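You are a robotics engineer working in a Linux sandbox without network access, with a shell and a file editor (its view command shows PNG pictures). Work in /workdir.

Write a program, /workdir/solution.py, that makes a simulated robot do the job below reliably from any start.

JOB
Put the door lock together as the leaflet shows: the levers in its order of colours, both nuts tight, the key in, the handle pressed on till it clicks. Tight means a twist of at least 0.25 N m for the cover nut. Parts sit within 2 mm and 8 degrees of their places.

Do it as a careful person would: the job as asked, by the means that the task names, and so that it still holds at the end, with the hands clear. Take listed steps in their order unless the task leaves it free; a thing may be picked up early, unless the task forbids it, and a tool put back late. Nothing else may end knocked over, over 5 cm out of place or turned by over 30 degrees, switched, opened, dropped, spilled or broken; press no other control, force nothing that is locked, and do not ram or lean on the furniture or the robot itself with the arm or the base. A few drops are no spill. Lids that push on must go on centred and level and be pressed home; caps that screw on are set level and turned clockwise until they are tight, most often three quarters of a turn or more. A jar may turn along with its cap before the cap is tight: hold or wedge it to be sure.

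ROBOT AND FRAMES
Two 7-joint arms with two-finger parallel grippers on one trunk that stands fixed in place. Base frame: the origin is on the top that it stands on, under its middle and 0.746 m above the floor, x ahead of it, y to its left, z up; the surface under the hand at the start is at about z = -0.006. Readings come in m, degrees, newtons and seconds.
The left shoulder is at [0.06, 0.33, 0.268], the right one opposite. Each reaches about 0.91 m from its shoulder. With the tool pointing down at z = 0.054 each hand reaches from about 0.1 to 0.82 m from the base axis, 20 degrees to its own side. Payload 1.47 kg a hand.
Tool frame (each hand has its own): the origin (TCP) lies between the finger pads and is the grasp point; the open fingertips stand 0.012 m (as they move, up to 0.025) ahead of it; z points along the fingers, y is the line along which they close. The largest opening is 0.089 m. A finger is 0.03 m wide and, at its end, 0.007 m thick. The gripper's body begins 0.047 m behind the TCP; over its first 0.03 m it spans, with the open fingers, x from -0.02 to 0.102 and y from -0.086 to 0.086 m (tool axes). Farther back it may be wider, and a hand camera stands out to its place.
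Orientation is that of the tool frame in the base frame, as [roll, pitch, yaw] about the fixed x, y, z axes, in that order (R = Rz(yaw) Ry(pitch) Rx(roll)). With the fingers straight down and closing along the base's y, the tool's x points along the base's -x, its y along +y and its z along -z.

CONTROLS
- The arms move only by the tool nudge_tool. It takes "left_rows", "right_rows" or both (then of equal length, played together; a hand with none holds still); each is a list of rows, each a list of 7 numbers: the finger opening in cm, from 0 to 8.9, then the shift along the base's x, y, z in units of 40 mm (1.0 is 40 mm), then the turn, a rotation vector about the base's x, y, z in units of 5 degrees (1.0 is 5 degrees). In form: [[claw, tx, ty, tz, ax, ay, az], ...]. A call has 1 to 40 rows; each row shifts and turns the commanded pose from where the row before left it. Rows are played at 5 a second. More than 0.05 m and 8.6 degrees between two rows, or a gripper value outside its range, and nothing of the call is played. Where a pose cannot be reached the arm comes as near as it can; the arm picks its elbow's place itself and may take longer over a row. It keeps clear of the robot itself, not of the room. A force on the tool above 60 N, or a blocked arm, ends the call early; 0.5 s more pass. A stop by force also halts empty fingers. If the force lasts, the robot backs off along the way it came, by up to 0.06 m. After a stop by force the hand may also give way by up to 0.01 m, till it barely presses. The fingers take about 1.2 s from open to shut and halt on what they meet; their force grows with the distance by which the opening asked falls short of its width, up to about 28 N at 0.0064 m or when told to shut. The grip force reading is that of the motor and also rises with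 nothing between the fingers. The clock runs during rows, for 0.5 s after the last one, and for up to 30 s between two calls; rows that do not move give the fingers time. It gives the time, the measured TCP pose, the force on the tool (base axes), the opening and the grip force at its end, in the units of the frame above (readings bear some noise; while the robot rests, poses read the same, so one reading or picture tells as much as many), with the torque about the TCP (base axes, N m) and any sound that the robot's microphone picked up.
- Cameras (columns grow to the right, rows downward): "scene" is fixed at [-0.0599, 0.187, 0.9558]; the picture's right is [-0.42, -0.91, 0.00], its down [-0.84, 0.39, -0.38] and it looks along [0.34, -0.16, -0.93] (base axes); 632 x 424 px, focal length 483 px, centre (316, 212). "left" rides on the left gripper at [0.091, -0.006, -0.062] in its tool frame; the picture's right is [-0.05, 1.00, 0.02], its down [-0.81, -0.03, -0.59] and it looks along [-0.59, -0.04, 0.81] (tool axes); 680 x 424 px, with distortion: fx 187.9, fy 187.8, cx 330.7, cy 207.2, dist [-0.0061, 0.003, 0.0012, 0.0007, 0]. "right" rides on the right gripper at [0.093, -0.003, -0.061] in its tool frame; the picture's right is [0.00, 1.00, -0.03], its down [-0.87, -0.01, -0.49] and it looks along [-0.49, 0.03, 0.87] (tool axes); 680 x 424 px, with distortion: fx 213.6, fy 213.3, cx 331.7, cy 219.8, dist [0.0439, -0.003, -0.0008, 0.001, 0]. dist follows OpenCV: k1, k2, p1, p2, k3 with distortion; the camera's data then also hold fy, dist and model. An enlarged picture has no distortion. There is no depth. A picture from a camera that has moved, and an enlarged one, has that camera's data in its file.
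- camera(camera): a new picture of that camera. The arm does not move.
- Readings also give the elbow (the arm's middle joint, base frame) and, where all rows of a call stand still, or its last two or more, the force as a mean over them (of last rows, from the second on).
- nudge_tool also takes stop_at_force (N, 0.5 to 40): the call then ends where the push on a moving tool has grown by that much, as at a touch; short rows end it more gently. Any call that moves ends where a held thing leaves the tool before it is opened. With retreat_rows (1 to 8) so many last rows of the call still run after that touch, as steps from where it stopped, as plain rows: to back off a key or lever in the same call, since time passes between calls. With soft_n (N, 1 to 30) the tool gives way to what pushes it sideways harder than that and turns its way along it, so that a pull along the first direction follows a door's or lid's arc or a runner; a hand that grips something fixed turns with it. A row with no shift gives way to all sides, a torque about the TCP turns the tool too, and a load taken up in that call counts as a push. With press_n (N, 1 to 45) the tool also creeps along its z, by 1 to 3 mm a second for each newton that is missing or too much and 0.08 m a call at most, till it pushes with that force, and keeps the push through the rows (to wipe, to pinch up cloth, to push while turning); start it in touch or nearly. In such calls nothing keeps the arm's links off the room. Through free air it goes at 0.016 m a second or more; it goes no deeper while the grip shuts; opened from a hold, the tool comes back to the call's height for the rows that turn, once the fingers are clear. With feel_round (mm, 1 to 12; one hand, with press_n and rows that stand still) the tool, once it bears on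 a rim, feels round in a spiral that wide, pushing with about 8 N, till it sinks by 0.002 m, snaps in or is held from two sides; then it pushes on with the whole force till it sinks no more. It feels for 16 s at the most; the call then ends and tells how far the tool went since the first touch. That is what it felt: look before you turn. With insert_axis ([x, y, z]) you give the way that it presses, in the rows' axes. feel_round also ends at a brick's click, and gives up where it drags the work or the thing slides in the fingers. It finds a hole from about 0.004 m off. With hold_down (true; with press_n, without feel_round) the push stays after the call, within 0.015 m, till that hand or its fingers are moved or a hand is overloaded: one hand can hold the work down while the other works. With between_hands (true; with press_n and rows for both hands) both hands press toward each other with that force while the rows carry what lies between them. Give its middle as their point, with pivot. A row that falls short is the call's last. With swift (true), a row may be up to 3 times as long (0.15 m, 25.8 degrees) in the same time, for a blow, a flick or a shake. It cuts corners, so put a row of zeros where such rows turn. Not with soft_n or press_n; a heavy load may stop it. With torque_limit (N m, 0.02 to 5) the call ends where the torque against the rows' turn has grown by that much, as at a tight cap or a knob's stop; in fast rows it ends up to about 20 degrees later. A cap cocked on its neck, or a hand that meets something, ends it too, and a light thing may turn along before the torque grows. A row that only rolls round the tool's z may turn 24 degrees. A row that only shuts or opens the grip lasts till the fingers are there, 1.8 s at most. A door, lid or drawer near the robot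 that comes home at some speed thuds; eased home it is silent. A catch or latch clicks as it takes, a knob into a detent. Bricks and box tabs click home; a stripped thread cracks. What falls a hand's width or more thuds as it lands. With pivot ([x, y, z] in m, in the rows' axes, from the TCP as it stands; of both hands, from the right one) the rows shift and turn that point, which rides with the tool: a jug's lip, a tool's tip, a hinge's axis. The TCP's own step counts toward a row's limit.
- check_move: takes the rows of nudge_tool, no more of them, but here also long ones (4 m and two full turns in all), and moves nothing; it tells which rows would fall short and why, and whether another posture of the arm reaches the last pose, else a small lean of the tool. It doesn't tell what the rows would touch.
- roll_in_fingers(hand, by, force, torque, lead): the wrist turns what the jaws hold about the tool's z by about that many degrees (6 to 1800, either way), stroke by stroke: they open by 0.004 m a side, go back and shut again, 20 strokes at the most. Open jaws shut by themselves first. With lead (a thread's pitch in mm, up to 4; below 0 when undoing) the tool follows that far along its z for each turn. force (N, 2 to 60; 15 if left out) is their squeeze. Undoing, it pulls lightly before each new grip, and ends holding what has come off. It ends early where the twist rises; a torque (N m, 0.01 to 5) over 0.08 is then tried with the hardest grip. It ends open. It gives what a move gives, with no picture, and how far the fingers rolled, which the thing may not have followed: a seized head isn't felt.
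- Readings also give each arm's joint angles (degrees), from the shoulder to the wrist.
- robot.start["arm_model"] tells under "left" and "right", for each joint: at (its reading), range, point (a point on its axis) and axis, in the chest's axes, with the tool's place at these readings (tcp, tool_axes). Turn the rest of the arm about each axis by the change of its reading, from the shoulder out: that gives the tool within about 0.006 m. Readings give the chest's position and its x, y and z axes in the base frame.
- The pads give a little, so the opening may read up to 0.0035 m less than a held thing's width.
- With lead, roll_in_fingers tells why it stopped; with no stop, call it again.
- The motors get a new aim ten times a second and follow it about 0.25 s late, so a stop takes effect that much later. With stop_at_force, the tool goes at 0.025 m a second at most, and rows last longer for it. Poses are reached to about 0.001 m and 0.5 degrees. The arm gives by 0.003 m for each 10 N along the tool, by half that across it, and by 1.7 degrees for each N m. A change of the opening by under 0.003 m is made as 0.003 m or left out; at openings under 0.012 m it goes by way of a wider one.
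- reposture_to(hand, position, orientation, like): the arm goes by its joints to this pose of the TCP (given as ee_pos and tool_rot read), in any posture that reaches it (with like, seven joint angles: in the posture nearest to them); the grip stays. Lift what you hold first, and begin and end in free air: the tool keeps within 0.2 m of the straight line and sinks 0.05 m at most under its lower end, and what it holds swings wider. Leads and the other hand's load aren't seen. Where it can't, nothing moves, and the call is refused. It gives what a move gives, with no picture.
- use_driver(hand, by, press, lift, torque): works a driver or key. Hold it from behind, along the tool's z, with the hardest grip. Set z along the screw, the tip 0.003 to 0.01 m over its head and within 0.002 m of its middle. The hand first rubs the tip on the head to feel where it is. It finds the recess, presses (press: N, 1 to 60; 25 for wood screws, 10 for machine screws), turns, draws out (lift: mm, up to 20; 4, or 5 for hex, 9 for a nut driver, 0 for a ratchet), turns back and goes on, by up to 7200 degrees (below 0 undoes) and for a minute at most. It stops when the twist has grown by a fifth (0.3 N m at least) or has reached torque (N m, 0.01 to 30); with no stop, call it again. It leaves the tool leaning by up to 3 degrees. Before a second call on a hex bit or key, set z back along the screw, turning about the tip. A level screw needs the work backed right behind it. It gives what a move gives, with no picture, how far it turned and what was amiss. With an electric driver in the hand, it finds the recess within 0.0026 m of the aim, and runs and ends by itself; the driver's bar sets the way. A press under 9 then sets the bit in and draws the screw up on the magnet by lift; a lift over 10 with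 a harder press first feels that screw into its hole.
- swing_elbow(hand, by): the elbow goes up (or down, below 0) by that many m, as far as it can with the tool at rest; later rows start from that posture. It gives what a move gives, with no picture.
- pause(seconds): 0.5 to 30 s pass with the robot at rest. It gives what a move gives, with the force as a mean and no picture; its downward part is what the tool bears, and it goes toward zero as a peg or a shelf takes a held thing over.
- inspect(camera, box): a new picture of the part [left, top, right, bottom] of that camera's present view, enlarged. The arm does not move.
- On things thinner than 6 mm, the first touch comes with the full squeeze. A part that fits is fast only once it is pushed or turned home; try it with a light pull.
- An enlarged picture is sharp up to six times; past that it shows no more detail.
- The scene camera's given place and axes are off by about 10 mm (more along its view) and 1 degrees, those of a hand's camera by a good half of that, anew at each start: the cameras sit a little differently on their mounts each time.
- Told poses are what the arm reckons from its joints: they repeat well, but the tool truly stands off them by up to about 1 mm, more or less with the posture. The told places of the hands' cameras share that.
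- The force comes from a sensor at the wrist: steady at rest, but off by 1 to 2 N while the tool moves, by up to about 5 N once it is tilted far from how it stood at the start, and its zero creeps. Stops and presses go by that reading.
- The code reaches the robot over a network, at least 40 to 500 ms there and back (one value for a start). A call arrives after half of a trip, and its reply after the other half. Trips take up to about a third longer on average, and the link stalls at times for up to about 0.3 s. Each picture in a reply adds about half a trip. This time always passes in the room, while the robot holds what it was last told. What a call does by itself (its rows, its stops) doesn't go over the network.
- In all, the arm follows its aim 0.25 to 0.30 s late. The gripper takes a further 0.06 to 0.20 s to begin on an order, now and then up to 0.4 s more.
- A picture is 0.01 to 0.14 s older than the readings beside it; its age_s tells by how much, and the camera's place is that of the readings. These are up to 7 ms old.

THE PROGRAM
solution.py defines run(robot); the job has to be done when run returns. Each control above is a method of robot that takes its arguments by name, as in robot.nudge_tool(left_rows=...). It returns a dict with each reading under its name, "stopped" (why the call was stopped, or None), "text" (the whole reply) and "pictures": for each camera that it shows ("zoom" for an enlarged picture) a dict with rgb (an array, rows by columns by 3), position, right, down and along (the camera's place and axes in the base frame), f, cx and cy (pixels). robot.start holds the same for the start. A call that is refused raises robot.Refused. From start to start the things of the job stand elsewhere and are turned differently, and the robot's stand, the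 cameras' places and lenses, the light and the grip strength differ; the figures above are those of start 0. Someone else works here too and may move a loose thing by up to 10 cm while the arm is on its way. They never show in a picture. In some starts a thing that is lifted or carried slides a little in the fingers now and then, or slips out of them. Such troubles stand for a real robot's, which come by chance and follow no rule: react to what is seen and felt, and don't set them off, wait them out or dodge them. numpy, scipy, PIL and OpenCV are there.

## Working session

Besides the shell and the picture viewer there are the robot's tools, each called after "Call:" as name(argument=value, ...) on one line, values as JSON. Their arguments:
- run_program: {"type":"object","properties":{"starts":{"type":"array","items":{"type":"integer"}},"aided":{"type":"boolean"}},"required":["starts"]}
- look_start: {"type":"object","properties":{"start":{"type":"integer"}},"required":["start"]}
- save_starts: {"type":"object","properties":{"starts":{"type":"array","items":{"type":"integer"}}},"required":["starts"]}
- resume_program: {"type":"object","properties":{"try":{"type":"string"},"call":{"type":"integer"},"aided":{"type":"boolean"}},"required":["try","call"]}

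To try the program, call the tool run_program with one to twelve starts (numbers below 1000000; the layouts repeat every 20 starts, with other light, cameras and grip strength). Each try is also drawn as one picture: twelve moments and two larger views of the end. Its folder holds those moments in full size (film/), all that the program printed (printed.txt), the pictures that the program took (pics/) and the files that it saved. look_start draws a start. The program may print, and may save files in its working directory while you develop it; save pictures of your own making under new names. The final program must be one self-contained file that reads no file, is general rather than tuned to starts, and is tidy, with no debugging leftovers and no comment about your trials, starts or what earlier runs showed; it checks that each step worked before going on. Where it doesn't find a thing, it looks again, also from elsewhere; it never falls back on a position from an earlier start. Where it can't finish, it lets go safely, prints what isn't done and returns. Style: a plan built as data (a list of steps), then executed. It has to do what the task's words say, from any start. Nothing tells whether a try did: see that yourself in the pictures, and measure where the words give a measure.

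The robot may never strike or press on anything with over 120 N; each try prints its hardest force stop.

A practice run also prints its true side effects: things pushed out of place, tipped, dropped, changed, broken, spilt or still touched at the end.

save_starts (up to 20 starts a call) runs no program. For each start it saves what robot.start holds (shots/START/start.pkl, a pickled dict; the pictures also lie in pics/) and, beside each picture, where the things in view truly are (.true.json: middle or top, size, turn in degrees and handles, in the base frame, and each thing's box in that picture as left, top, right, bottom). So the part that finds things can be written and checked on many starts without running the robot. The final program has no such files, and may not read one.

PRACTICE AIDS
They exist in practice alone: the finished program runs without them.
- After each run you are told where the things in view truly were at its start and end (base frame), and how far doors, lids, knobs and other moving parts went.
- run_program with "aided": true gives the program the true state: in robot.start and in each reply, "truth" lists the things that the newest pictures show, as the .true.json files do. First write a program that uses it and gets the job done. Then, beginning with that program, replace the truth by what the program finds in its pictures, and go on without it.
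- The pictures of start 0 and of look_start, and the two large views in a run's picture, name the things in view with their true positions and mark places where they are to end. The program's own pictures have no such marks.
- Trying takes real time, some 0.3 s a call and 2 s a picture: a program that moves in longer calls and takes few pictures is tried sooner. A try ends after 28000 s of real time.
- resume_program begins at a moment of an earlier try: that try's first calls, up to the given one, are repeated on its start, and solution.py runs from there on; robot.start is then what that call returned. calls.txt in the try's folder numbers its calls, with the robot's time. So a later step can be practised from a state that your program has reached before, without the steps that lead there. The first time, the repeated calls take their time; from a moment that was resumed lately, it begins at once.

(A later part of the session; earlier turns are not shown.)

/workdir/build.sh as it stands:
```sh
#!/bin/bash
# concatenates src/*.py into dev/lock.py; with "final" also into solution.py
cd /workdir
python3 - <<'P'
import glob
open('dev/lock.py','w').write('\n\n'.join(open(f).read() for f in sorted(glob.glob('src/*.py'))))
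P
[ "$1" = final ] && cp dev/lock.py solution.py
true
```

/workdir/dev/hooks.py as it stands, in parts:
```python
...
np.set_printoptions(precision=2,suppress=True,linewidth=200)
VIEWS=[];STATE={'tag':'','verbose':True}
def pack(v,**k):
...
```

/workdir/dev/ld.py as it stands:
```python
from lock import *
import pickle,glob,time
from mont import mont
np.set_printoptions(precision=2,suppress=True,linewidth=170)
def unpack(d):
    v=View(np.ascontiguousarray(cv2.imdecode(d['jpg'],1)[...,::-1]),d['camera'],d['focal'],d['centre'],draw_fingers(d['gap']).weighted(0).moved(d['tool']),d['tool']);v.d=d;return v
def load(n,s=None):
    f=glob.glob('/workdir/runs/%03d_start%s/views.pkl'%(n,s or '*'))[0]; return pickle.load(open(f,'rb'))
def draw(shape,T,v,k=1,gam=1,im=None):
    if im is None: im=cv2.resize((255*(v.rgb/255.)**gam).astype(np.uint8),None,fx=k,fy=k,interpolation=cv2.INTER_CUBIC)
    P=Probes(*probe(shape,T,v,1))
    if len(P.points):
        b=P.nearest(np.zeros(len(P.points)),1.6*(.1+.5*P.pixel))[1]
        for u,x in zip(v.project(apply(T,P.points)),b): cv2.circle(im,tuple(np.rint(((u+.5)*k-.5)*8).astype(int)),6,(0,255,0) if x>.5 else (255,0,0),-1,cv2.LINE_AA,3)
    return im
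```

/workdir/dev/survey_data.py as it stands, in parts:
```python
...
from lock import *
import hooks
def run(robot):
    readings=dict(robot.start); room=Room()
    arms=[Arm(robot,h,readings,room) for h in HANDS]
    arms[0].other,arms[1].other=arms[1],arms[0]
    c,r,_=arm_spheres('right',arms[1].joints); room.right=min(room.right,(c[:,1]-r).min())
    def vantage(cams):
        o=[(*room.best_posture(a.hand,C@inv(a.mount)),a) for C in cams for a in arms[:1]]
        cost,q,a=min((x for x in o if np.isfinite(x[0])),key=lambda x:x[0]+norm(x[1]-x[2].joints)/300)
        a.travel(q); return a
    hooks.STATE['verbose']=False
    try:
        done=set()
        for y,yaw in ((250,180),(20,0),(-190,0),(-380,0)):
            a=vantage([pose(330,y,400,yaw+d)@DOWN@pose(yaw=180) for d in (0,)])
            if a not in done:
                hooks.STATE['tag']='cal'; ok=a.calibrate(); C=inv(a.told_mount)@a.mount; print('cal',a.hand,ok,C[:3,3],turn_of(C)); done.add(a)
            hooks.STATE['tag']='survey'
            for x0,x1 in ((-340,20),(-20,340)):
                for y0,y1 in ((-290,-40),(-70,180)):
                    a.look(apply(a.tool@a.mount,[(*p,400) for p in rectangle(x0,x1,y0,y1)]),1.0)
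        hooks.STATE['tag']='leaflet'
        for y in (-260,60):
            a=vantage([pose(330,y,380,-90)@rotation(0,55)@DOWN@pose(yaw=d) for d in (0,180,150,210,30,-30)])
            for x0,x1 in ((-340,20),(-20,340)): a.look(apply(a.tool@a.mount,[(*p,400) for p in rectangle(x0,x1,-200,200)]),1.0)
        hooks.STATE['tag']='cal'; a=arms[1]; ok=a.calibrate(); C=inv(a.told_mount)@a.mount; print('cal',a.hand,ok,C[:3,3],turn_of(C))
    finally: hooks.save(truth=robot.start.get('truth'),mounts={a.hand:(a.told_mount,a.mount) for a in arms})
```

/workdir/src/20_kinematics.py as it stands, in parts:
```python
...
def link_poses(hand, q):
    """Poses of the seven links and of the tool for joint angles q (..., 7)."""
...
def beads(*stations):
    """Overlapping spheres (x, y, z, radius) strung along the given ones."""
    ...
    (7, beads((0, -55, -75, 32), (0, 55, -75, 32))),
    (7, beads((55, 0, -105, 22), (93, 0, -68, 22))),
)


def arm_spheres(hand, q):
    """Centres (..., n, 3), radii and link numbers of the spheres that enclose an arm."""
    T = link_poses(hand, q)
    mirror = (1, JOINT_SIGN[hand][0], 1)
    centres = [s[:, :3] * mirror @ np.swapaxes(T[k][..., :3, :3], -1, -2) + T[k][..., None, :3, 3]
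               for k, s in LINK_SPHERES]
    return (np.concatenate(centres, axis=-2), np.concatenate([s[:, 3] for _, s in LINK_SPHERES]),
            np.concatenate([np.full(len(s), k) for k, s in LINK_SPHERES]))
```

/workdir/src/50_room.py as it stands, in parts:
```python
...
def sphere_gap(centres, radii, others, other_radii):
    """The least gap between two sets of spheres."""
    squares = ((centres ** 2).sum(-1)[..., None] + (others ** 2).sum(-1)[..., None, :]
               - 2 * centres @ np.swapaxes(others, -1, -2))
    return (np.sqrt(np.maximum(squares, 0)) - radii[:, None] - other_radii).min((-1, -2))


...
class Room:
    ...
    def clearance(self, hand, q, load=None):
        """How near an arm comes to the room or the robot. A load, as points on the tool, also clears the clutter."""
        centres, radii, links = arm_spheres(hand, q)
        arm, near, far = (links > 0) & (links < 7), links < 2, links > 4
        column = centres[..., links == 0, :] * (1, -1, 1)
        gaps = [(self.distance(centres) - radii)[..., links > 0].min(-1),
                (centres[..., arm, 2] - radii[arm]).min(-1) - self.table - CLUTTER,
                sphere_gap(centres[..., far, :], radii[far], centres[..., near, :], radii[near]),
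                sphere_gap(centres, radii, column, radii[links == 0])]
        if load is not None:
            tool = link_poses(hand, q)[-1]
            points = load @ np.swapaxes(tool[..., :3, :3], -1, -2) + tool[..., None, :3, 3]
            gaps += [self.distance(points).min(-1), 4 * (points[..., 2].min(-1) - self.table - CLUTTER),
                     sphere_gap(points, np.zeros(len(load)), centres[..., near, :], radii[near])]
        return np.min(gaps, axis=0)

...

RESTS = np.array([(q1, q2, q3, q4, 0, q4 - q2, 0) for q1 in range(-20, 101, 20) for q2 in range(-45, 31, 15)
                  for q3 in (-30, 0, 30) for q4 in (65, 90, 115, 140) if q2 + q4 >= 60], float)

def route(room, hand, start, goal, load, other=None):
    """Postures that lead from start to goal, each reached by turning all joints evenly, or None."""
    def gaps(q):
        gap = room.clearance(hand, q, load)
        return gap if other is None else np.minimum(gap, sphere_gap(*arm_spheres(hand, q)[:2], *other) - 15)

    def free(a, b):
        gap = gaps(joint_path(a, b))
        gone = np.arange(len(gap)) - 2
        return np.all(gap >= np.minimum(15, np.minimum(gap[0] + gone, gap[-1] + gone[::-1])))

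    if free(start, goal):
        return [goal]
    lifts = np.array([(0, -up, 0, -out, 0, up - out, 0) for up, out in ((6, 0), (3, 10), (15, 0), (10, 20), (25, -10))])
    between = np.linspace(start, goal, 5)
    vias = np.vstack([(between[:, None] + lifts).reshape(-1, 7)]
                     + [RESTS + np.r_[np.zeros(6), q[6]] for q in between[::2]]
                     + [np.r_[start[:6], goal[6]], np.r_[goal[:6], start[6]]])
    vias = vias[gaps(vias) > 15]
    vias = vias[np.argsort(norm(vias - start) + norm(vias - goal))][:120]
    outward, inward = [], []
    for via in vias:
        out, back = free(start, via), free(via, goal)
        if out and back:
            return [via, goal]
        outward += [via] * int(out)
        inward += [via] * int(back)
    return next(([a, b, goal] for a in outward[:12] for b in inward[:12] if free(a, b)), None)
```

Call:
resume_program(try="007_start30", call=15)

```text
start 30: the program ran to its end; ended at 60 s after 30 calls; force stops 0; side effects: none; picture: runs/008_start30/film.png
truly, at the start (base frame, m): lock case middle [0.24, -0.035, 0.013], turned -115.0 degrees; red lock lever middle [0.218, 0.132, 0.008], turned -87.0 degrees; yellow lock lever middle [0.38, 0.123, 0.008], turned 96.0 degrees; green lock lever middle [0.271, 0.129, 0.008], turned -100.0 degrees; blue lock lever middle [0.328, 0.125, 0.008], turned -83.0 degrees; latch bolt middle [0.365, -0.104, 0.003], turned -107.0 degrees; dead bolt middle [0.452, 0.02, 0.003], turned -92.0 degrees; brass follower middle [0.121, 0.197, 0.005], turned -110.0 degrees; nylon spacer middle [0.285, 0.232, -0.004], turned -68.0 degrees; handle rose middle [0.392, 0.245, -0.003], turned -135.0 degrees; lock cover middle [0.255, -0.243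, 0.016], turned 85.0 degrees; square spindle middle [0.348, -0.231, 0.025], turned 71.0 degrees; door key middle [0.343, -0.285, 0.034], turned -96.0 degrees; coil spring middle [0.333, -0.366, 0.02], turned 76.0 degrees; cover nut middle [0.401, 0.306, 0.003], turned 80.0 degrees; cover nut middle [0.452, 0.13, 0.003], turned 99.0 degrees
truly, at the end (base frame, m): lock case middle [0.24, -0.035, 0.013], turned -115.0 degrees; red lock lever middle [0.218, 0.132, 0.008], turned -87.0 degrees; yellow lock lever middle [0.38, 0.123, 0.008], turned 96.0 degrees; green lock lever middle [0.271, 0.129, 0.008], turned -100.0 degrees; blue lock lever middle [0.328, 0.125, 0.008], turned -83.0 degrees; latch bolt middle [0.365, -0.104, 0.003], turned -107.0 degrees; dead bolt middle [0.452, 0.02, 0.003], turned -92.0 degrees; nylon spacer middle [0.285, 0.232, -0.004], turned -68.0 degrees; handle rose middle [0.392, 0.245, -0.003], turned -135.0 degrees; lock cover middle [0.255, -0.243, 0.016], turned 85.0 degrees; square spindle middle [0.348, -0.231, 0.025], turned 71.0 degrees; door key middle [0.343, -0.285, 0.034], turned -96.0 degrees; coil spring middle [0.333, -0.366, 0.02], turned 76.0 degrees; cover nut middle [0.401, 0.306, 0.003], turned 80.0 degrees; cover nut middle [0.452, 0.13, 0.003], turned 99.0 degrees; door handle middle [0.379, -0.322, 0.043], turned -105.0 degrees
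ok  [  20.  -15.    0.  115.    0.  130. -118.] [ 0. -0. -0.] cl -26 ot 183 0.5 1.2
ok  [  50.  -18.  -25.  120.   -8.   90. -136.] [-2.  1.  0.] cl -62 ot 148 1.0 1.7
ok  [  20.  -15.    0.  115.    0.  130. -118.] [ 1. -1.  0.] cl -60 ot 149 0.9 1.6
REF [  0. -45.   0. 115.   0. 160. -90.] cl -39 ot 183 0.1 : it found no way there; nothi
ok  [ 40.   0.  30. 115.   0. 115. -90.] [ 2. -2. -0.] cl -27 ot 95 0.9 1.9
REF [ 80.  15.   0.  90.   0.  75. -90.] cl 51 ot -17 0.3 : it found no way there; nothi
REF [ 40.   0.   0. 140.   0. 140. -90.] cl 30 ot 120 0.2 : it found no way there; nothi
ok  [ 60.  15.   0.  90.   0.  75. -90.] [-2.  2. -0.] cl 51 ot 10 1.2 3.5
REF [ 40.  15.  30. 140.   0. 125. -90.] cl 57 ot 9 0.8 : it found no way there; nothi
ok  [ 40. -15.  30. 115.   0. 130. -90.] [ 1. -1.  0.] cl 29 ot 9 1.1 3.7
ok  [ 60.  15.   0.  90.   0.  75. -90.] [-3.  3. -1.] cl 28 ot 10 1.1 2.0
REF [ 60.   0.   0. 140.   0. 140. -90.] cl 59 ot 9 0.2 : it found no way there; nothi
REF [100.  15. -30. 140.   0. 125. -90.] cl 49 ot 9 0.2 : it found no way there; nothi
ok  [ 60.   0.  30.  90.   0.  90. -90.] [ 10. -10.   0.] cl 32 ot 9 1.1 2.9
REF [ 20.  15.   0. 140.   0. 125. -90.] cl 26 ot 51 0.1 : it found no way there; nothi
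REF [ 40.  15.   0. 140.   0. 125. -90.] cl 33 ot 51 0.4 : it found no way there; nothi
ok  [ 60.  15.   0. 115.   0. 100. -90.] [ 2. -2.  0.] cl 33 ot 47 1.0 3.3
REF [ 40.   0.   0. 140.   0. 140. -90.] cl 30 ot 99 0.2 : it found no way there; nothi
ok  [ 20. -15.  30.  90.   0. 105. -90.] [ 2. -1. -0.] cl 20 ot 39 1.2 2.6
ok  [ 20.  15.  30.  65.   0.  50. -90.] [ 1. -2.  1.] cl 19 ot 34 1.0 2.2
ok  [ 20. -15.  30.  90.   0. 105. -90.] [ 2. -2. -0.] cl 20 ot 34 1.5 3.2
REF [ 60.  30.  30.  65.   0.  35. -90.] cl 17 ot -27 0.3 : it found no way there; nothi
ok  [100.  15. -30.  90.   0.  75. -90.] [-4.  5. -1.] cl 17 ot 41 1.8 4.3
ok  [ 60.  15.   0. 115.   0. 100. -90.] [ 2. -2.  0.] cl 55 ot 49 1.3 2.5
ok  [ 40.   0.  30. 115.   0. 115. -90.] [ 6. -6.  0.] cl 51 ot 90 1.1 2.1
ok  [ 40.   0.   0.  90.   0.  90. -90.] [-10.  10.   0.] cl 30 ot 85 0.8 1.7
```

```bash
cd /workdir && python3 - <<'P'
s=open('src/20_kinematics.py').read()
s=s.replace('''(93, 0, -68, 22))),
''','''(93, 0, -68, 22))),
    (8, beads((0, -55, -35, 32), (0, -35, 0, 26), (0, 35, 0, 26), (0, 55, -35, 32))),
''').replace('''    T = link_poses(hand, q)
    mirror''','''    T = link_poses(hand, q)
    T.append(T[-1])
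    mirror''').replace("spheres that enclose an arm.","spheres that enclose an arm; link 8 is the fingers.")
open('src/20_kinematics.py','w').write(s)
s=open('src/50_room.py').read()
s=s.replace("[..., links > 0].min(-1)","[..., (links > 0) & (links < 8)].min(-1)")
s=s.replace("0, q4 - q2, 0) for q1 in range(-20, 101, 20) for q2 in range(-45, 31, 15)","0, 180 - q2 - q4, 0) for q1 in range(-60, 81, 20) for q2 in range(-40, 21, 15)")
s=s.replace("for q4 in (65, 90, 115, 140) if q2 + q4 >= 60]","for q4 in (70 - q2, 90 - q2, 105 - q2)]").replace("0, up - out, 0)","0, up + out, 0)")
s=s.replace('''    if free(start, goal):
''','''    if other is not None and sphere_gap(*arm_spheres(hand, goal)[:2], *other) < 20:
        return None
    if free(start, goal):
''')
open('src/50_room.py','w').write(s)
s=open('dev/hooks.py').read()
s=s.replace("VIEWS=[]","import builtins\nLOG=open('log.txt','a',buffering=1)\ndef print(*a): builtins.print(*a,file=LOG)\nVIEWS=[]")
open('dev/hooks.py','w').write(s)
s=open('dev/survey_data.py').read().replace("    hooks.STATE['verbose']=False\n","").replace("import hooks","import hooks\nfrom hooks import print")
open('solution.py','w').write(s)
P
./build.sh
```

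```text
(no output)
```

Call:
run_program(starts=[24,30,31,32,33,34,35,36,37,38,39], aided=true)

```text
start 24: the program crashed; ended at 23 s after 23 calls; force stops 0; side effects: none; picture: runs/009_start24/film.png
truly, at the start (base frame, m): lock case middle [0.308, 0.005, 0.015], turned -86.0 degrees; red lock lever middle [0.215, 0.238, 0.011], turned 103.0 degrees; yellow lock lever middle [0.326, 0.211, 0.011], turned 74.0 degrees; green lock lever middle [0.372, 0.197, 0.011], turned -100.0 degrees; blue lock lever middle [0.269, 0.226, 0.011], turned 68.0 degrees; latch bolt middle [0.526, 0.11, 0.004], turned -87.0 degrees; dead bolt middle [0.451, 0.006, 0.005], turned -92.0 degrees; brass follower middle [0.462, 0.209, 0.007], turned 15.0 degrees; nylon spacer middle [0.268, 0.323, -0.003], turned -93.0 degrees; handle rose middle [0.36, 0.38, -0.002], turned -85.0 degrees; lock cover middle [0.189, -0.193, 0.016], turned 153.0 degrees; square spindle middle [0.447, -0.136, 0.027], turned -99.0 degrees; door key middle [0.44, -0.189, 0.036], turned -97.0 degrees; coil spring middle [0.418, -0.235, 0.022], turned 74.0 degrees; cover nut middle [0.179, 0.336, 0.004], turned 96.0 degrees; cover nut middle [0.518, 0.269, 0.004], turned 84.0 degrees
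truly, at the end (base frame, m): lock case middle [0.308, 0.005, 0.015], turned -86.0 degrees; red lock lever middle [0.215, 0.238, 0.011], turned 103.0 degrees; yellow lock lever middle [0.326, 0.211, 0.011], turned 74.0 degrees; green lock lever middle [0.372, 0.197, 0.011], turned -100.0 degrees; blue lock lever middle [0.269, 0.226, 0.011], turned 68.0 degrees; latch bolt middle [0.526, 0.11, 0.004], turned -87.0 degrees; dead bolt middle [0.451, 0.006, 0.005], turned -92.0 degrees; brass follower middle [0.462, 0.209, 0.007], turned 15.0 degrees; nylon spacer middle [0.268, 0.323, -0.003], turned -93.0 degrees; handle rose middle [0.36, 0.38, -0.002], turned -85.0 degrees; lock cover middle [0.189, -0.193, 0.016], turned 153.0 degrees; square spindle middle [0.447, -0.136, 0.027], turned -99.0 degrees; door key middle [0.44, -0.189, 0.036], turned -97.0 degrees; coil spring middle [0.418, -0.235, 0.022], turned 74.0 degrees; cover nut middle [0.179, 0.336, 0.004], turned 96.0 degrees; cover nut middle [0.518, 0.269, 0.004], turned 84.0 degrees
Traceback (most recent call last):
  File "solution.py", line 17, in run
    a=vantage([pose(330,y,400,yaw+d)@DOWN@pose(yaw=180) for d in (0,)])
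  File "solution.py", line 13, in vantage
    a.travel(q); return a
    ~~~~~~~~^^^
  File "/workdir/dev/lock.py", line 779, in travel
    raise Setback(f"the {self.hand} arm finds no free way")
lock.Setback: the left arm finds no free way

start 30: the program ran to its end; ended at 28 s after 34 calls; force stops 0; side effects: none; picture: runs/009_start30/film.png
truly, at the start (base frame, m): lock case middle [0.24, -0.035, 0.013], turned -115.0 degrees; red lock lever middle [0.218, 0.132, 0.008], turned -87.0 degrees; yellow lock lever middle [0.38, 0.123, 0.008], turned 96.0 degrees; green lock lever middle [0.271, 0.129, 0.008], turned -100.0 degrees; blue lock lever middle [0.328, 0.125, 0.008], turned -83.0 degrees; latch bolt middle [0.365, -0.104, 0.003], turned -107.0 degrees; dead bolt middle [0.452, 0.02, 0.003], turned -92.0 degrees; brass follower middle [0.121, 0.197, 0.005], turned -110.0 degrees; nylon spacer middle [0.285, 0.232, -0.004], turned -68.0 degrees; handle rose middle [0.392, 0.245, -0.003], turned -135.0 degrees; lock cover middle [0.255, -0.243, 0.016], turned 85.0 degrees; square spindle middle [0.348, -0.231, 0.025], turned 71.0 degrees; door key middle [0.343, -0.285, 0.034], turned -96.0 degrees; coil spring middle [0.333, -0.366, 0.02], turned 76.0 degrees; cover nut middle [0.401, 0.306, 0.003], turned 80.0 degrees; cover nut middle [0.452, 0.13, 0.003], turned 99.0 degrees
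truly, at the end (base frame, m): lock case middle [0.24, -0.035, 0.013], turned -115.0 degrees; yellow lock lever middle [0.38, 0.123, 0.008], turned 96.0 degrees; green lock lever middle [0.271, 0.129, 0.008], turned -100.0 degrees; blue lock lever middle [0.328, 0.125, 0.008], turned -83.0 degrees; latch bolt middle [0.365, -0.104, 0.003], turned -107.0 degrees; dead bolt middle [0.452, 0.02, 0.003], turned -92.0 degrees; nylon spacer middle [0.285, 0.232, -0.004], turned -68.0 degrees; handle rose middle [0.392, 0.245, -0.003], turned -135.0 degrees; lock cover middle [0.255, -0.243, 0.016], turned 85.0 degrees; square spindle middle [0.348, -0.231, 0.025], turned 71.0 degrees; door key middle [0.343, -0.285, 0.034], turned -96.0 degrees; coil spring middle [0.333, -0.366, 0.02], turned 76.0 degrees; cover nut middle [0.401, 0.306, 0.003], turned 80.0 degrees; cover nut middle [0.452, 0.13, 0.003], turned 99.0 degrees; door handle middle [0.379, -0.322, 0.043], turned -105.0 degrees; door lock leaflet middle [0.595, -0.064, 0.132], turned -98.0 degrees

start 31: the program ran to its end; ended at 37 s after 34 calls; force stops 0; side effects: none; picture: runs/009_start31/film.png
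truly, at the start (base frame, m): lock case middle [0.33, -0.294, 0.019], turned -68.0 degrees; red lock lever middle [0.312, -0.144, 0.016], turned 126.0 degrees; yellow lock lever middle [0.354, -0.117, 0.016], turned 121.0 degrees; green lock lever middle [0.458, -0.074, 0.016], turned -87.0 degrees; blue lock lever middle [0.408, -0.097, 0.016], turned 124.0 degrees; latch bolt middle [0.448, -0.26, 0.009], turned -88.0 degrees; dead bolt middle [0.531, -0.261, 0.009], turned -72.0 degrees; brass follower middle [0.484, -0.002, 0.012], turned -71.0 degrees; nylon spacer middle [0.294, 0.033, 0.002], turned -82.0 degrees; handle rose middle [0.371, -0.021, 0.003], turned -114.0 degrees; lock cover middle [0.378, -0.527, 0.022], turned 106.0 degrees; square spindle middle [0.476, -0.432, 0.031], turned -174.0 degrees; door key middle [0.485, -0.484, 0.039], turned -79.0 degrees; coil spring middle [0.485, -0.564, 0.026], turned 120.0 degrees; cover nut middle [0.541, -0.009, 0.009], turned 118.0 degrees; cover nut middle [0.258, -0.017, 0.009], turned 62.0 degrees
truly, at the end (base frame, m): lock case middle [0.33, -0.294, 0.019], turned -68.0 degrees; red lock lever middle [0.312, -0.144, 0.016], turned 126.0 degrees; yellow lock lever middle [0.354, -0.117, 0.016], turned 121.0 degrees; green lock lever middle [0.458, -0.074, 0.016], turned -87.0 degrees; blue lock lever middle [0.408, -0.097, 0.016], turned 124.0 degrees; latch bolt middle [0.448, -0.26, 0.009], turned -88.0 degrees; dead bolt middle [0.531, -0.261, 0.009], turned -72.0 degrees; brass follower middle [0.484, -0.002, 0.012], turned -71.0 degrees; nylon spacer middle [0.294, 0.033, 0.002], turned -82.0 degrees; handle rose middle [0.371, -0.021, 0.003], turned -114.0 degrees; lock cover middle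 [0.378, -0.527, 0.022], turned 106.0 degrees; square spindle middle [0.476, -0.432, 0.031], turned -174.0 degrees; door key middle [0.485, -0.484, 0.039], turned -79.0 degrees; coil spring middle [0.485, -0.564, 0.026], turned 120.0 degrees; cover nut middle [0.541, -0.009, 0.009], turned 118.0 degrees; cover nut middle [0.258, -0.017, 0.009], turned 62.0 degrees

start 32: the program crashed; ended at 21 s after 23 calls; force stops 0; side effects: none; picture: runs/009_start32/film.png
truly, at the start (base frame, m): lock case middle [0.261, 0.069, 0.019], turned -91.0 degrees; red lock lever middle [0.174, 0.26, 0.014], turned -70.0 degrees; yellow lock lever middle [0.282, 0.299, 0.014], turned -70.0 degrees; green lock lever middle [0.227, 0.281, 0.014], turned -73.0 degrees; blue lock lever middle [0.338, 0.32, 0.014], turned -65.0 degrees; latch bolt middle [0.378, 0.108, 0.008], turned -96.0 degrees; dead bolt middle [0.455, 0.136, 0.009], turned -105.0 degrees; brass follower middle [0.177, 0.397, 0.011], turned -91.0 degrees; nylon spacer middle [0.316, 0.394, 0.001], turned -72.0 degrees; handle rose middle [0.471, 0.387, 0.002], turned -117.0 degrees; lock cover middle [0.177, -0.133, 0.02], turned -12.0 degrees; square spindle middle [0.387, -0.05, 0.031], turned -76.0 degrees; door key middle [0.404, -0.102, 0.04], turned -85.0 degrees; coil spring middle [0.424, -0.163, 0.026], turned 108.0 degrees; cover nut middle [0.382, 0.444, 0.008], turned 150.0 degrees; cover nut middle [0.45, 0.224, 0.008], turned 118.0 degrees
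truly, at the end (base frame, m): lock case middle [0.261, 0.069, 0.019], turned -91.0 degrees; red lock lever middle [0.174, 0.26, 0.014], turned -70.0 degrees; yellow lock lever middle [0.282, 0.299, 0.014], turned -70.0 degrees; green lock lever middle [0.227, 0.281, 0.014], turned -73.0 degrees; blue lock lever middle [0.338, 0.32, 0.014], turned -65.0 degrees; latch bolt middle [0.378, 0.108, 0.008], turned -96.0 degrees; dead bolt middle [0.455, 0.136, 0.009], turned -105.0 degrees; brass follower middle [0.177, 0.397, 0.011], turned -91.0 degrees; nylon spacer middle [0.316, 0.394, 0.001], turned -72.0 degrees; handle rose middle [0.471, 0.387, 0.002], turned -117.0 degrees; lock cover middle [0.177, -0.133, 0.02], turned -12.0 degrees; square spindle middle [0.387, -0.05, 0.031], turned -76.0 degrees; door key middle [0.404, -0.102, 0.04], turned -85.0 degrees; coil spring middle [0.424, -0.163, 0.026], turned 108.0 degrees; cover nut middle [0.382, 0.444, 0.008], turned 150.0 degrees; cover nut middle [0.45, 0.224, 0.008], turned 118.0 degrees
Traceback (most recent call last):
  File "solution.py", line 17, in run
    a=vantage([pose(330,y,400,yaw+d)@DOWN@pose(yaw=180) for d in (0,)])
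  File "solution.py", line 13, in vantage
    a.travel(q); return a
    ~~~~~~~~^^^
  File "/workdir/dev/lock.py", line 779, in travel
    raise Setback(f"the {self.hand} arm finds no free way")
lock.Setback: the left arm finds no free way

start 33: the program crashed; ended at 23 s after 23 calls; force stops 0; side effects: none; picture: runs/009_start33/film.png
truly, at the start (base frame, m): lock case middle [0.341, 0.101, 0.012], turned -80.0 degrees; red lock lever middle [0.362, 0.259, 0.009], turned 97.0 degrees; yellow lock lever middle [0.302, 0.256, 0.009], turned -92.0 degrees; green lock lever middle [0.257, 0.262, 0.009], turned 70.0 degrees; blue lock lever middle [0.415, 0.246, 0.009], turned -72.0 degrees; latch bolt middle [0.453, 0.059, 0.002], turned -89.0 degrees; dead bolt middle [0.498, 0.023, 0.002], turned -89.0 degrees; brass follower middle [0.572, 0.304, 0.004], turned -171.0 degrees; nylon spacer middle [0.424, 0.33, -0.005], turned -72.0 degrees; handle rose middle [0.498, 0.259, -0.004], turned -70.0 degrees; lock cover middle [0.278, -0.164, 0.014], turned -83.0 degrees; square spindle middle [0.39, -0.139, 0.024], turned -175.0 degrees; door key middle [0.407, -0.191, 0.033], turned -72.0 degrees; coil spring middle [0.427, -0.252, 0.019], turned 114.0 degrees; cover nut middle [0.21, 0.358, 0.002], turned 60.0 degrees; cover nut middle [0.482, 0.208, 0.002], turned 57.0 degrees
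truly, at the end (base frame, m): lock case middle [0.341, 0.101, 0.012], turned -80.0 degrees; red lock lever middle [0.362, 0.259, 0.009], turned 97.0 degrees; yellow lock lever middle [0.302, 0.256, 0.009], turned -92.0 degrees; green lock lever middle [0.257, 0.262, 0.009], turned 70.0 degrees; blue lock lever middle [0.415, 0.246, 0.009], turned -72.0 degrees; latch bolt middle [0.453, 0.059, 0.002], turned -89.0 degrees; dead bolt middle [0.498, 0.023, 0.002], turned -89.0 degrees; brass follower middle [0.572, 0.304, 0.004], turned -171.0 degrees; nylon spacer middle [0.424, 0.33, -0.005], turned -72.0 degrees; handle rose middle [0.498, 0.259, -0.004], turned -70.0 degrees; lock cover middle [0.278, -0.164, 0.014], turned -83.0 degrees; square spindle middle [0.39, -0.139, 0.024], turned -175.0 degrees; door key middle [0.407, -0.191, 0.033], turned -72.0 degrees; coil spring middle [0.427, -0.252, 0.019], turned 114.0 degrees; cover nut middle [0.21, 0.358, 0.002], turned 60.0 degrees; cover nut middle [0.482, 0.208, 0.002], turned 57.0 degrees
Traceback (most recent call last):
  File "solution.py", line 17, in run
    a=vantage([pose(330,y,400,yaw+d)@DOWN@pose(yaw=180) for d in (0,)])
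  File "solution.py", line 13, in vantage
    a.travel(q); return a
    ~~~~~~~~^^^
  File "/workdir/dev/lock.py", line 779, in travel
    raise Setback(f"the {self.hand} arm finds no free way")
lock.Setback: the left arm finds no free way

start 34: the program ran to its end; ended at 35 s after 36 calls; force stops 0; side effects: none; picture: runs/009_start34/film.png
truly, at the start (base frame, m): lock case middle [0.275, -0.082, 0.01], turned -64.0 degrees; red lock lever middle [0.317, 0.125, 0.008], turned -76.0 degrees; yellow lock lever middle [0.214, 0.09, 0.008], turned -70.0 degrees; green lock lever middle [0.372, 0.143, 0.008], turned -71.0 degrees; blue lock lever middle [0.266, 0.107, 0.008], turned -71.0 degrees; latch bolt middle [0.393, -0.078, 0.0], turned -96.0 degrees; dead bolt middle [0.463, -0.03, 0.001], turned -91.0 degrees; brass follower middle [0.378, 0.033, 0.003], turned 27.0 degrees; nylon spacer middle [0.364, 0.222, -0.006], turned -113.0 degrees; handle rose middle [0.294, 0.262, -0.005], turned -53.0 degrees; lock cover middle [0.234, -0.36, 0.014], turned -111.0 degrees; square spindle middle [0.363, -0.226, 0.022], turned -150.0 degrees; door key middle [0.378, -0.277, 0.031], turned -74.0 degrees; coil spring middle [0.396, -0.336, 0.017], turned 102.0 degrees; cover nut middle [0.535, 0.147, 0.0], turned 119.0 degrees; cover nut middle [0.113, 0.157, 0.0], turned 109.0 degrees
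truly, at the end (base frame, m): lock case middle [0.275, -0.082, 0.01], turned -64.0 degrees; red lock lever middle [0.317, 0.125, 0.008], turned -76.0 degrees; yellow lock lever middle [0.214, 0.09, 0.008], turned -70.0 degrees; green lock lever middle [0.372, 0.143, 0.008], turned -71.0 degrees; blue lock lever middle [0.266, 0.107, 0.008], turned -71.0 degrees; latch bolt middle [0.393, -0.078, 0.0], turned -96.0 degrees; dead bolt middle [0.463, -0.03, 0.001], turned -91.0 degrees; brass follower middle [0.378, 0.033, 0.003], turned 27.0 degrees; nylon spacer middle [0.364, 0.222, -0.006], turned -113.0 degrees; handle rose middle [0.294, 0.262, -0.005], turned -53.0 degrees; lock cover middle [0.234, -0.36, 0.014], turned -111.0 degrees; square spindle middle [0.363, -0.226, 0.022], turned -150.0 degrees; door key middle [0.378, -0.277, 0.031], turned -74.0 degrees; coil spring middle [0.396, -0.336, 0.017], turned 102.0 degrees; cover nut middle [0.535, 0.147, 0.0], turned 119.0 degrees; door handle middle [0.422, -0.29, 0.038], turned -71.0 degrees

start 35: the program ran to its end; ended at 41 s after 38 calls; force stops 0; side effects: none; picture: runs/009_start35/film.png
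truly, at the start (base frame, m): lock case middle [0.268, -0.041, 0.012], turned -99.0 degrees; red lock lever middle [0.245, 0.143, 0.009], turned -93.0 degrees; yellow lock lever middle [0.406, 0.144, 0.009], turned -89.0 degrees; green lock lever middle [0.301, 0.143, 0.009], turned -94.0 degrees; blue lock lever middle [0.353, 0.144, 0.009], turned -93.0 degrees; latch bolt middle [0.444, -0.048, 0.002], turned 87.0 degrees; dead bolt middle [0.365, -0.066, 0.002], turned 93.0 degrees; brass follower middle [0.126, 0.266, 0.004], turned -79.0 degrees; nylon spacer middle [0.268, 0.31, -0.005], turned -117.0 degrees; handle rose middle [0.354, 0.29, -0.004], turned -34.0 degrees; lock cover middle [0.282, -0.224, 0.014], turned 71.0 degrees; square spindle middle [0.405, -0.161, 0.024], turned 160.0 degrees; door key middle [0.399, -0.213, 0.032], turned -97.0 degrees; coil spring middle [0.412, -0.277, 0.019], turned 79.0 degrees; cover nut middle [0.386, 0.372, 0.002], turned 122.0 degrees; cover nut middle [0.448, 0.292, 0.002], turned 92.0 degrees
truly, at the end (base frame, m): lock case middle [0.268, -0.041, 0.012], turned -99.0 degrees; red lock lever middle [0.245, 0.143, 0.009], turned -93.0 degrees; yellow lock lever middle [0.406, 0.144, 0.009], turned -89.0 degrees; green lock lever middle [0.301, 0.143, 0.009], turned -94.0 degrees; blue lock lever middle [0.353, 0.144, 0.009], turned -93.0 degrees; latch bolt middle [0.444, -0.048, 0.002], turned 87.0 degrees; dead bolt middle [0.365, -0.066, 0.002], turned 93.0 degrees; brass follower middle [0.126, 0.266, 0.004], turned -79.0 degrees; nylon spacer middle [0.268, 0.31, -0.005], turned -117.0 degrees; handle rose middle [0.354, 0.29, -0.004], turned -34.0 degrees; lock cover middle [0.282, -0.224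, 0.014], turned 71.0 degrees; square spindle middle [0.405, -0.161, 0.024], turned 160.0 degrees; door key middle [0.399, -0.213, 0.032], turned -97.0 degrees; coil spring middle [0.412, -0.277, 0.019], turned 79.0 degrees; cover nut middle [0.386, 0.372, 0.002], turned 122.0 degrees; cover nut middle [0.448, 0.292, 0.002], turned 92.0 degrees

start 36: the program ran to its end; ended at 30 s after 35 calls; force stops 0; side effects: none; picture: runs/009_start36/film.png
truly, at the start (base frame, m): lock case middle [0.25, -0.334, 0.011], turned -87.0 degrees; red lock lever middle [0.258, -0.16, 0.008], turned -87.0 degrees; yellow lock lever middle [0.141, -0.175, 0.008], turned -85.0 degrees; green lock lever middle [0.309, -0.155, 0.008], turned -83.0 degrees; blue lock lever middle [0.192, -0.169, 0.008], turned -83.0 degrees; latch bolt middle [0.329, -0.3, 0.0], turned -88.0 degrees; dead bolt middle [0.417, -0.237, 0.001], turned -109.0 degrees; brass follower middle [0.103, -0.05, 0.003], turned -59.0 degrees; nylon spacer middle [0.166, -0.1, -0.006], turned -82.0 degrees; handle rose middle [0.279, 0.005, -0.005], turned -113.0 degrees; lock cover middle [0.077, -0.468, 0.012], turned -93.0 degrees; square spindle middle [0.355, -0.458, 0.023], turned -97.0 degrees; door key middle [0.361, -0.511, 0.031], turned -84.0 degrees; coil spring middle [0.368, -0.573, 0.018], turned 96.0 degrees; cover nut middle [0.358, 0.013, 0.0], turned 101.0 degrees; cover nut middle [0.416, -0.1, 0.0], turned 106.0 degrees
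truly, at the end (base frame, m): lock case middle [0.25, -0.334, 0.011], turned -87.0 degrees; red lock lever middle [0.258, -0.16, 0.008], turned -87.0 degrees; yellow lock lever middle [0.141, -0.175, 0.008], turned -85.0 degrees; green lock lever middle [0.309, -0.155, 0.008], turned -83.0 degrees; blue lock lever middle [0.192, -0.169, 0.008], turned -83.0 degrees; latch bolt middle [0.329, -0.3, 0.0], turned -88.0 degrees; dead bolt middle [0.417, -0.237, 0.001], turned -109.0 degrees; brass follower middle [0.103, -0.05, 0.003], turned -59.0 degrees; nylon spacer middle [0.166, -0.1, -0.006], turned -82.0 degrees; handle rose middle [0.279, 0.005, -0.005], turned -113.0 degrees; lock cover middle [0.077, -0.468, 0.012], turned -93.0 degrees; square spindle middle [0.355, -0.458, 0.023], turned -97.0 degrees; door key middle [0.361, -0.511, 0.031], turned -84.0 degrees; coil spring middle [0.368, -0.573, 0.018], turned 96.0 degrees; cover nut middle [0.358, 0.013, 0.0], turned 101.0 degrees; cover nut middle [0.416, -0.1, 0.0], turned 106.0 degrees

start 37: the program crashed; ended at 24 s after 23 calls; force stops 0; side effects: none; picture: runs/009_start37/film.png
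truly, at the start (base frame, m): lock case middle [0.277, 0.012, 0.016], turned -96.0 degrees; red lock lever middle [0.192, 0.245, 0.012], turned -92.0 degrees; yellow lock lever middle [0.242, 0.242, 0.012], turned -95.0 degrees; green lock lever middle [0.295, 0.249, 0.012], turned 85.0 degrees; blue lock lever middle [0.356, 0.243, 0.012], turned 87.0 degrees; latch bolt middle [0.404, 0.002, 0.006], turned -116.0 degrees; dead bolt middle [0.434, 0.175, 0.006], turned -80.0 degrees; brass follower middle [0.275, 0.336, 0.008], turned -96.0 degrees; nylon spacer middle [0.336, 0.339, -0.001], turned -116.0 degrees; handle rose middle [0.491, 0.266, 0.0], turned -58.0 degrees; lock cover middle [0.319, -0.168, 0.018], turned -84.0 degrees; square spindle middle [0.414, -0.136, 0.027], turned 5.0 degrees; door key middle [0.413, -0.187, 0.035], turned -91.0 degrees; coil spring middle [0.413, -0.242, 0.022], turned 87.0 degrees; cover nut middle [0.45, 0.401, 0.006], turned 97.0 degrees; cover nut middle [0.461, 0.334, 0.006], turned 113.0 degrees
truly, at the end (base frame, m): lock case middle [0.277, 0.012, 0.016], turned -96.0 degrees; red lock lever middle [0.192, 0.245, 0.012], turned -92.0 degrees; yellow lock lever middle [0.242, 0.242, 0.012], turned -95.0 degrees; green lock lever middle [0.295, 0.249, 0.012], turned 85.0 degrees; blue lock lever middle [0.356, 0.243, 0.012], turned 87.0 degrees; latch bolt middle [0.404, 0.002, 0.006], turned -116.0 degrees; dead bolt middle [0.434, 0.175, 0.006], turned -80.0 degrees; brass follower middle [0.275, 0.336, 0.008], turned -96.0 degrees; nylon spacer middle [0.336, 0.339, -0.001], turned -116.0 degrees; handle rose middle [0.491, 0.266, 0.0], turned -58.0 degrees; lock cover middle [0.319, -0.168, 0.018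], turned -84.0 degrees; square spindle middle [0.414, -0.136, 0.027], turned 5.0 degrees; door key middle [0.413, -0.187, 0.035], turned -91.0 degrees; coil spring middle [0.413, -0.242, 0.022], turned 87.0 degrees; cover nut middle [0.45, 0.401, 0.006], turned 97.0 degrees; cover nut middle [0.461, 0.334, 0.006], turned 113.0 degrees
Traceback (most recent call last):
  File "solution.py", line 17, in run
    a=vantage([pose(330,y,400,yaw+d)@DOWN@pose(yaw=180) for d in (0,)])
  File "solution.py", line 13, in vantage
    a.travel(q); return a
    ~~~~~~~~^^^
  File "/workdir/dev/lock.py", line 779, in travel
    raise Setback(f"the {self.hand} arm finds no free way")
lock.Setback: the left arm finds no free way

start 38: the program crashed; ended at 20 s after 23 calls; force stops 0; side effects: none; picture: runs/009_start38/film.png
truly, at the start (base frame, m): lock case middle [0.166, 0.061, 0.018], turned -94.0 degrees; red lock lever middle [0.332, 0.246, 0.015], turned 83.0 degrees; yellow lock lever middle [0.228, 0.251, 0.015], turned -93.0 degrees; green lock lever middle [0.276, 0.251, 0.015], turned -73.0 degrees; blue lock lever middle [0.172, 0.249, 0.015], turned -90.0 degrees; latch bolt middle [0.36, 0.039, 0.008], turned -91.0 degrees; dead bolt middle [0.413, 0.049, 0.009], turned -83.0 degrees; brass follower middle [0.101, 0.227, 0.011], turned -82.0 degrees; nylon spacer middle [0.341, 0.345, 0.001], turned -84.0 degrees; handle rose middle [0.269, 0.375, 0.002], turned -75.0 degrees; lock cover middle [0.22, -0.112, 0.022], turned 98.0 degrees; square spindle middle [0.334, -0.106, 0.03], turned 102.0 degrees; door key middle [0.343, -0.158, 0.039], turned -80.0 degrees; coil spring middle [0.354, -0.22, 0.025], turned 99.0 degrees;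 cover nut middle [0.402, 0.247, 0.008], turned 64.0 degrees; cover nut middle [0.41, 0.316, 0.008], turned 80.0 degrees
truly, at the end (base frame, m): lock case middle [0.166, 0.061, 0.018], turned -94.0 degrees; red lock lever middle [0.332, 0.246, 0.015], turned 83.0 degrees; yellow lock lever middle [0.228, 0.251, 0.015], turned -93.0 degrees; green lock lever middle [0.276, 0.251, 0.015], turned -73.0 degrees; blue lock lever middle [0.172, 0.249, 0.015], turned -90.0 degrees; latch bolt middle [0.36, 0.039, 0.008], turned -91.0 degrees; dead bolt middle [0.413, 0.049, 0.009], turned -83.0 degrees; brass follower middle [0.101, 0.227, 0.011], turned -82.0 degrees; nylon spacer middle [0.341, 0.345, 0.001], turned -84.0 degrees; handle rose middle [0.269, 0.375, 0.002], turned -75.0 degrees; lock cover middle [0.22, -0.112, 0.022], turned 98.0 degrees; square spindle middle [0.334, -0.106, 0.03], turned 102.0 degrees; door key middle [0.343, -0.158, 0.039], turned -80.0 degrees; coil spring middle [0.354, -0.22, 0.025], turned 99.0 degrees; cover nut middle [0.402, 0.247, 0.008], turned 64.0 degrees; cover nut middle [0.41, 0.316, 0.008], turned 80.0 degrees
Traceback (most recent call last):
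  File "solution.py", line 17, in run
    a=vantage([pose(330,y,400,yaw+d)@DOWN@pose(yaw=180) for d in (0,)])
  File "solution.py", line 13, in vantage
    a.travel(q); return a
    ~~~~~~~~^^^
  File "/workdir/dev/lock.py", line 779, in travel
    raise Setback(f"the {self.hand} arm finds no free way")
lock.Setback: the left arm finds no free way

start 39: the program crashed; ended at 34 s after 23 calls; force stops 0; side effects: none; picture: runs/009_start39/film.png
truly, at the start (base frame, m): lock case middle [0.277, 0.055, 0.018], turned -86.0 degrees; red lock lever middle [0.166, 0.198, 0.015], turned 97.0 degrees; yellow lock lever middle [0.347, 0.222, 0.015], turned 97.0 degrees; green lock lever middle [0.226, 0.206, 0.015], turned 97.0 degrees; blue lock lever middle [0.286, 0.214, 0.015], turned 97.0 degrees; latch bolt middle [0.369, 0.023, 0.008], turned -78.0 degrees; dead bolt middle [0.45, 0.076, 0.008], turned -85.0 degrees; brass follower middle [0.473, 0.209, 0.011], turned -14.0 degrees; nylon spacer middle [0.418, 0.186, 0.001], turned -98.0 degrees; handle rose middle [0.349, 0.314, 0.002], turned -112.0 degrees; lock cover middle [0.215, -0.167, 0.02], turned 96.0 degrees; square spindle middle [0.352, -0.195, 0.03], turned 6.0 degrees; door key middle [0.37, -0.246, 0.039], turned -84.0 degrees; coil spring middle [0.39, -0.305, 0.025], turned 109.0 degrees; cover nut middle [0.447, 0.351, 0.008], turned 68.0 degrees; cover nut middle [0.224, 0.33, 0.008], turned 111.0 degrees
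truly, at the end (base frame, m): lock case middle [0.277, 0.055, 0.018], turned -86.0 degrees; red lock lever middle [0.166, 0.198, 0.015], turned 97.0 degrees; yellow lock lever middle [0.347, 0.222, 0.015], turned 97.0 degrees; green lock lever middle [0.226, 0.206, 0.015], turned 97.0 degrees; blue lock lever middle [0.286, 0.214, 0.015], turned 97.0 degrees; latch bolt middle [0.369, 0.023, 0.008], turned -78.0 degrees; dead bolt middle [0.45, 0.076, 0.008], turned -85.0 degrees; brass follower middle [0.473, 0.209, 0.011], turned -14.0 degrees; nylon spacer middle [0.418, 0.186, 0.001], turned -98.0 degrees; handle rose middle [0.349, 0.314, 0.002], turned -112.0 degrees; lock cover middle [0.215, -0.167, 0.02], turned 96.0 degrees; square spindle middle [0.352, -0.195, 0.03], turned 6.0 degrees; door key middle [0.37, -0.246, 0.039], turned -84.0 degrees; coil spring middle [0.39, -0.305, 0.025], turned 109.0 degrees; cover nut middle [0.447, 0.351, 0.008], turned 68.0 degrees; cover nut middle [0.224, 0.33, 0.008], turned 111.0 degrees
Traceback (most recent call last):
  File "solution.py", line 17, in run
    a=vantage([pose(330,y,400,yaw+d)@DOWN@pose(yaw=180) for d in (0,)])
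  File "solution.py", line 13, in vantage
    a.travel(q); return a
    ~~~~~~~~^^^
  File "/workdir/dev/lock.py", line 779, in travel
    raise Setback(f"the {self.hand} arm finds no free way")
lock.Setback: the left arm finds no free way
```

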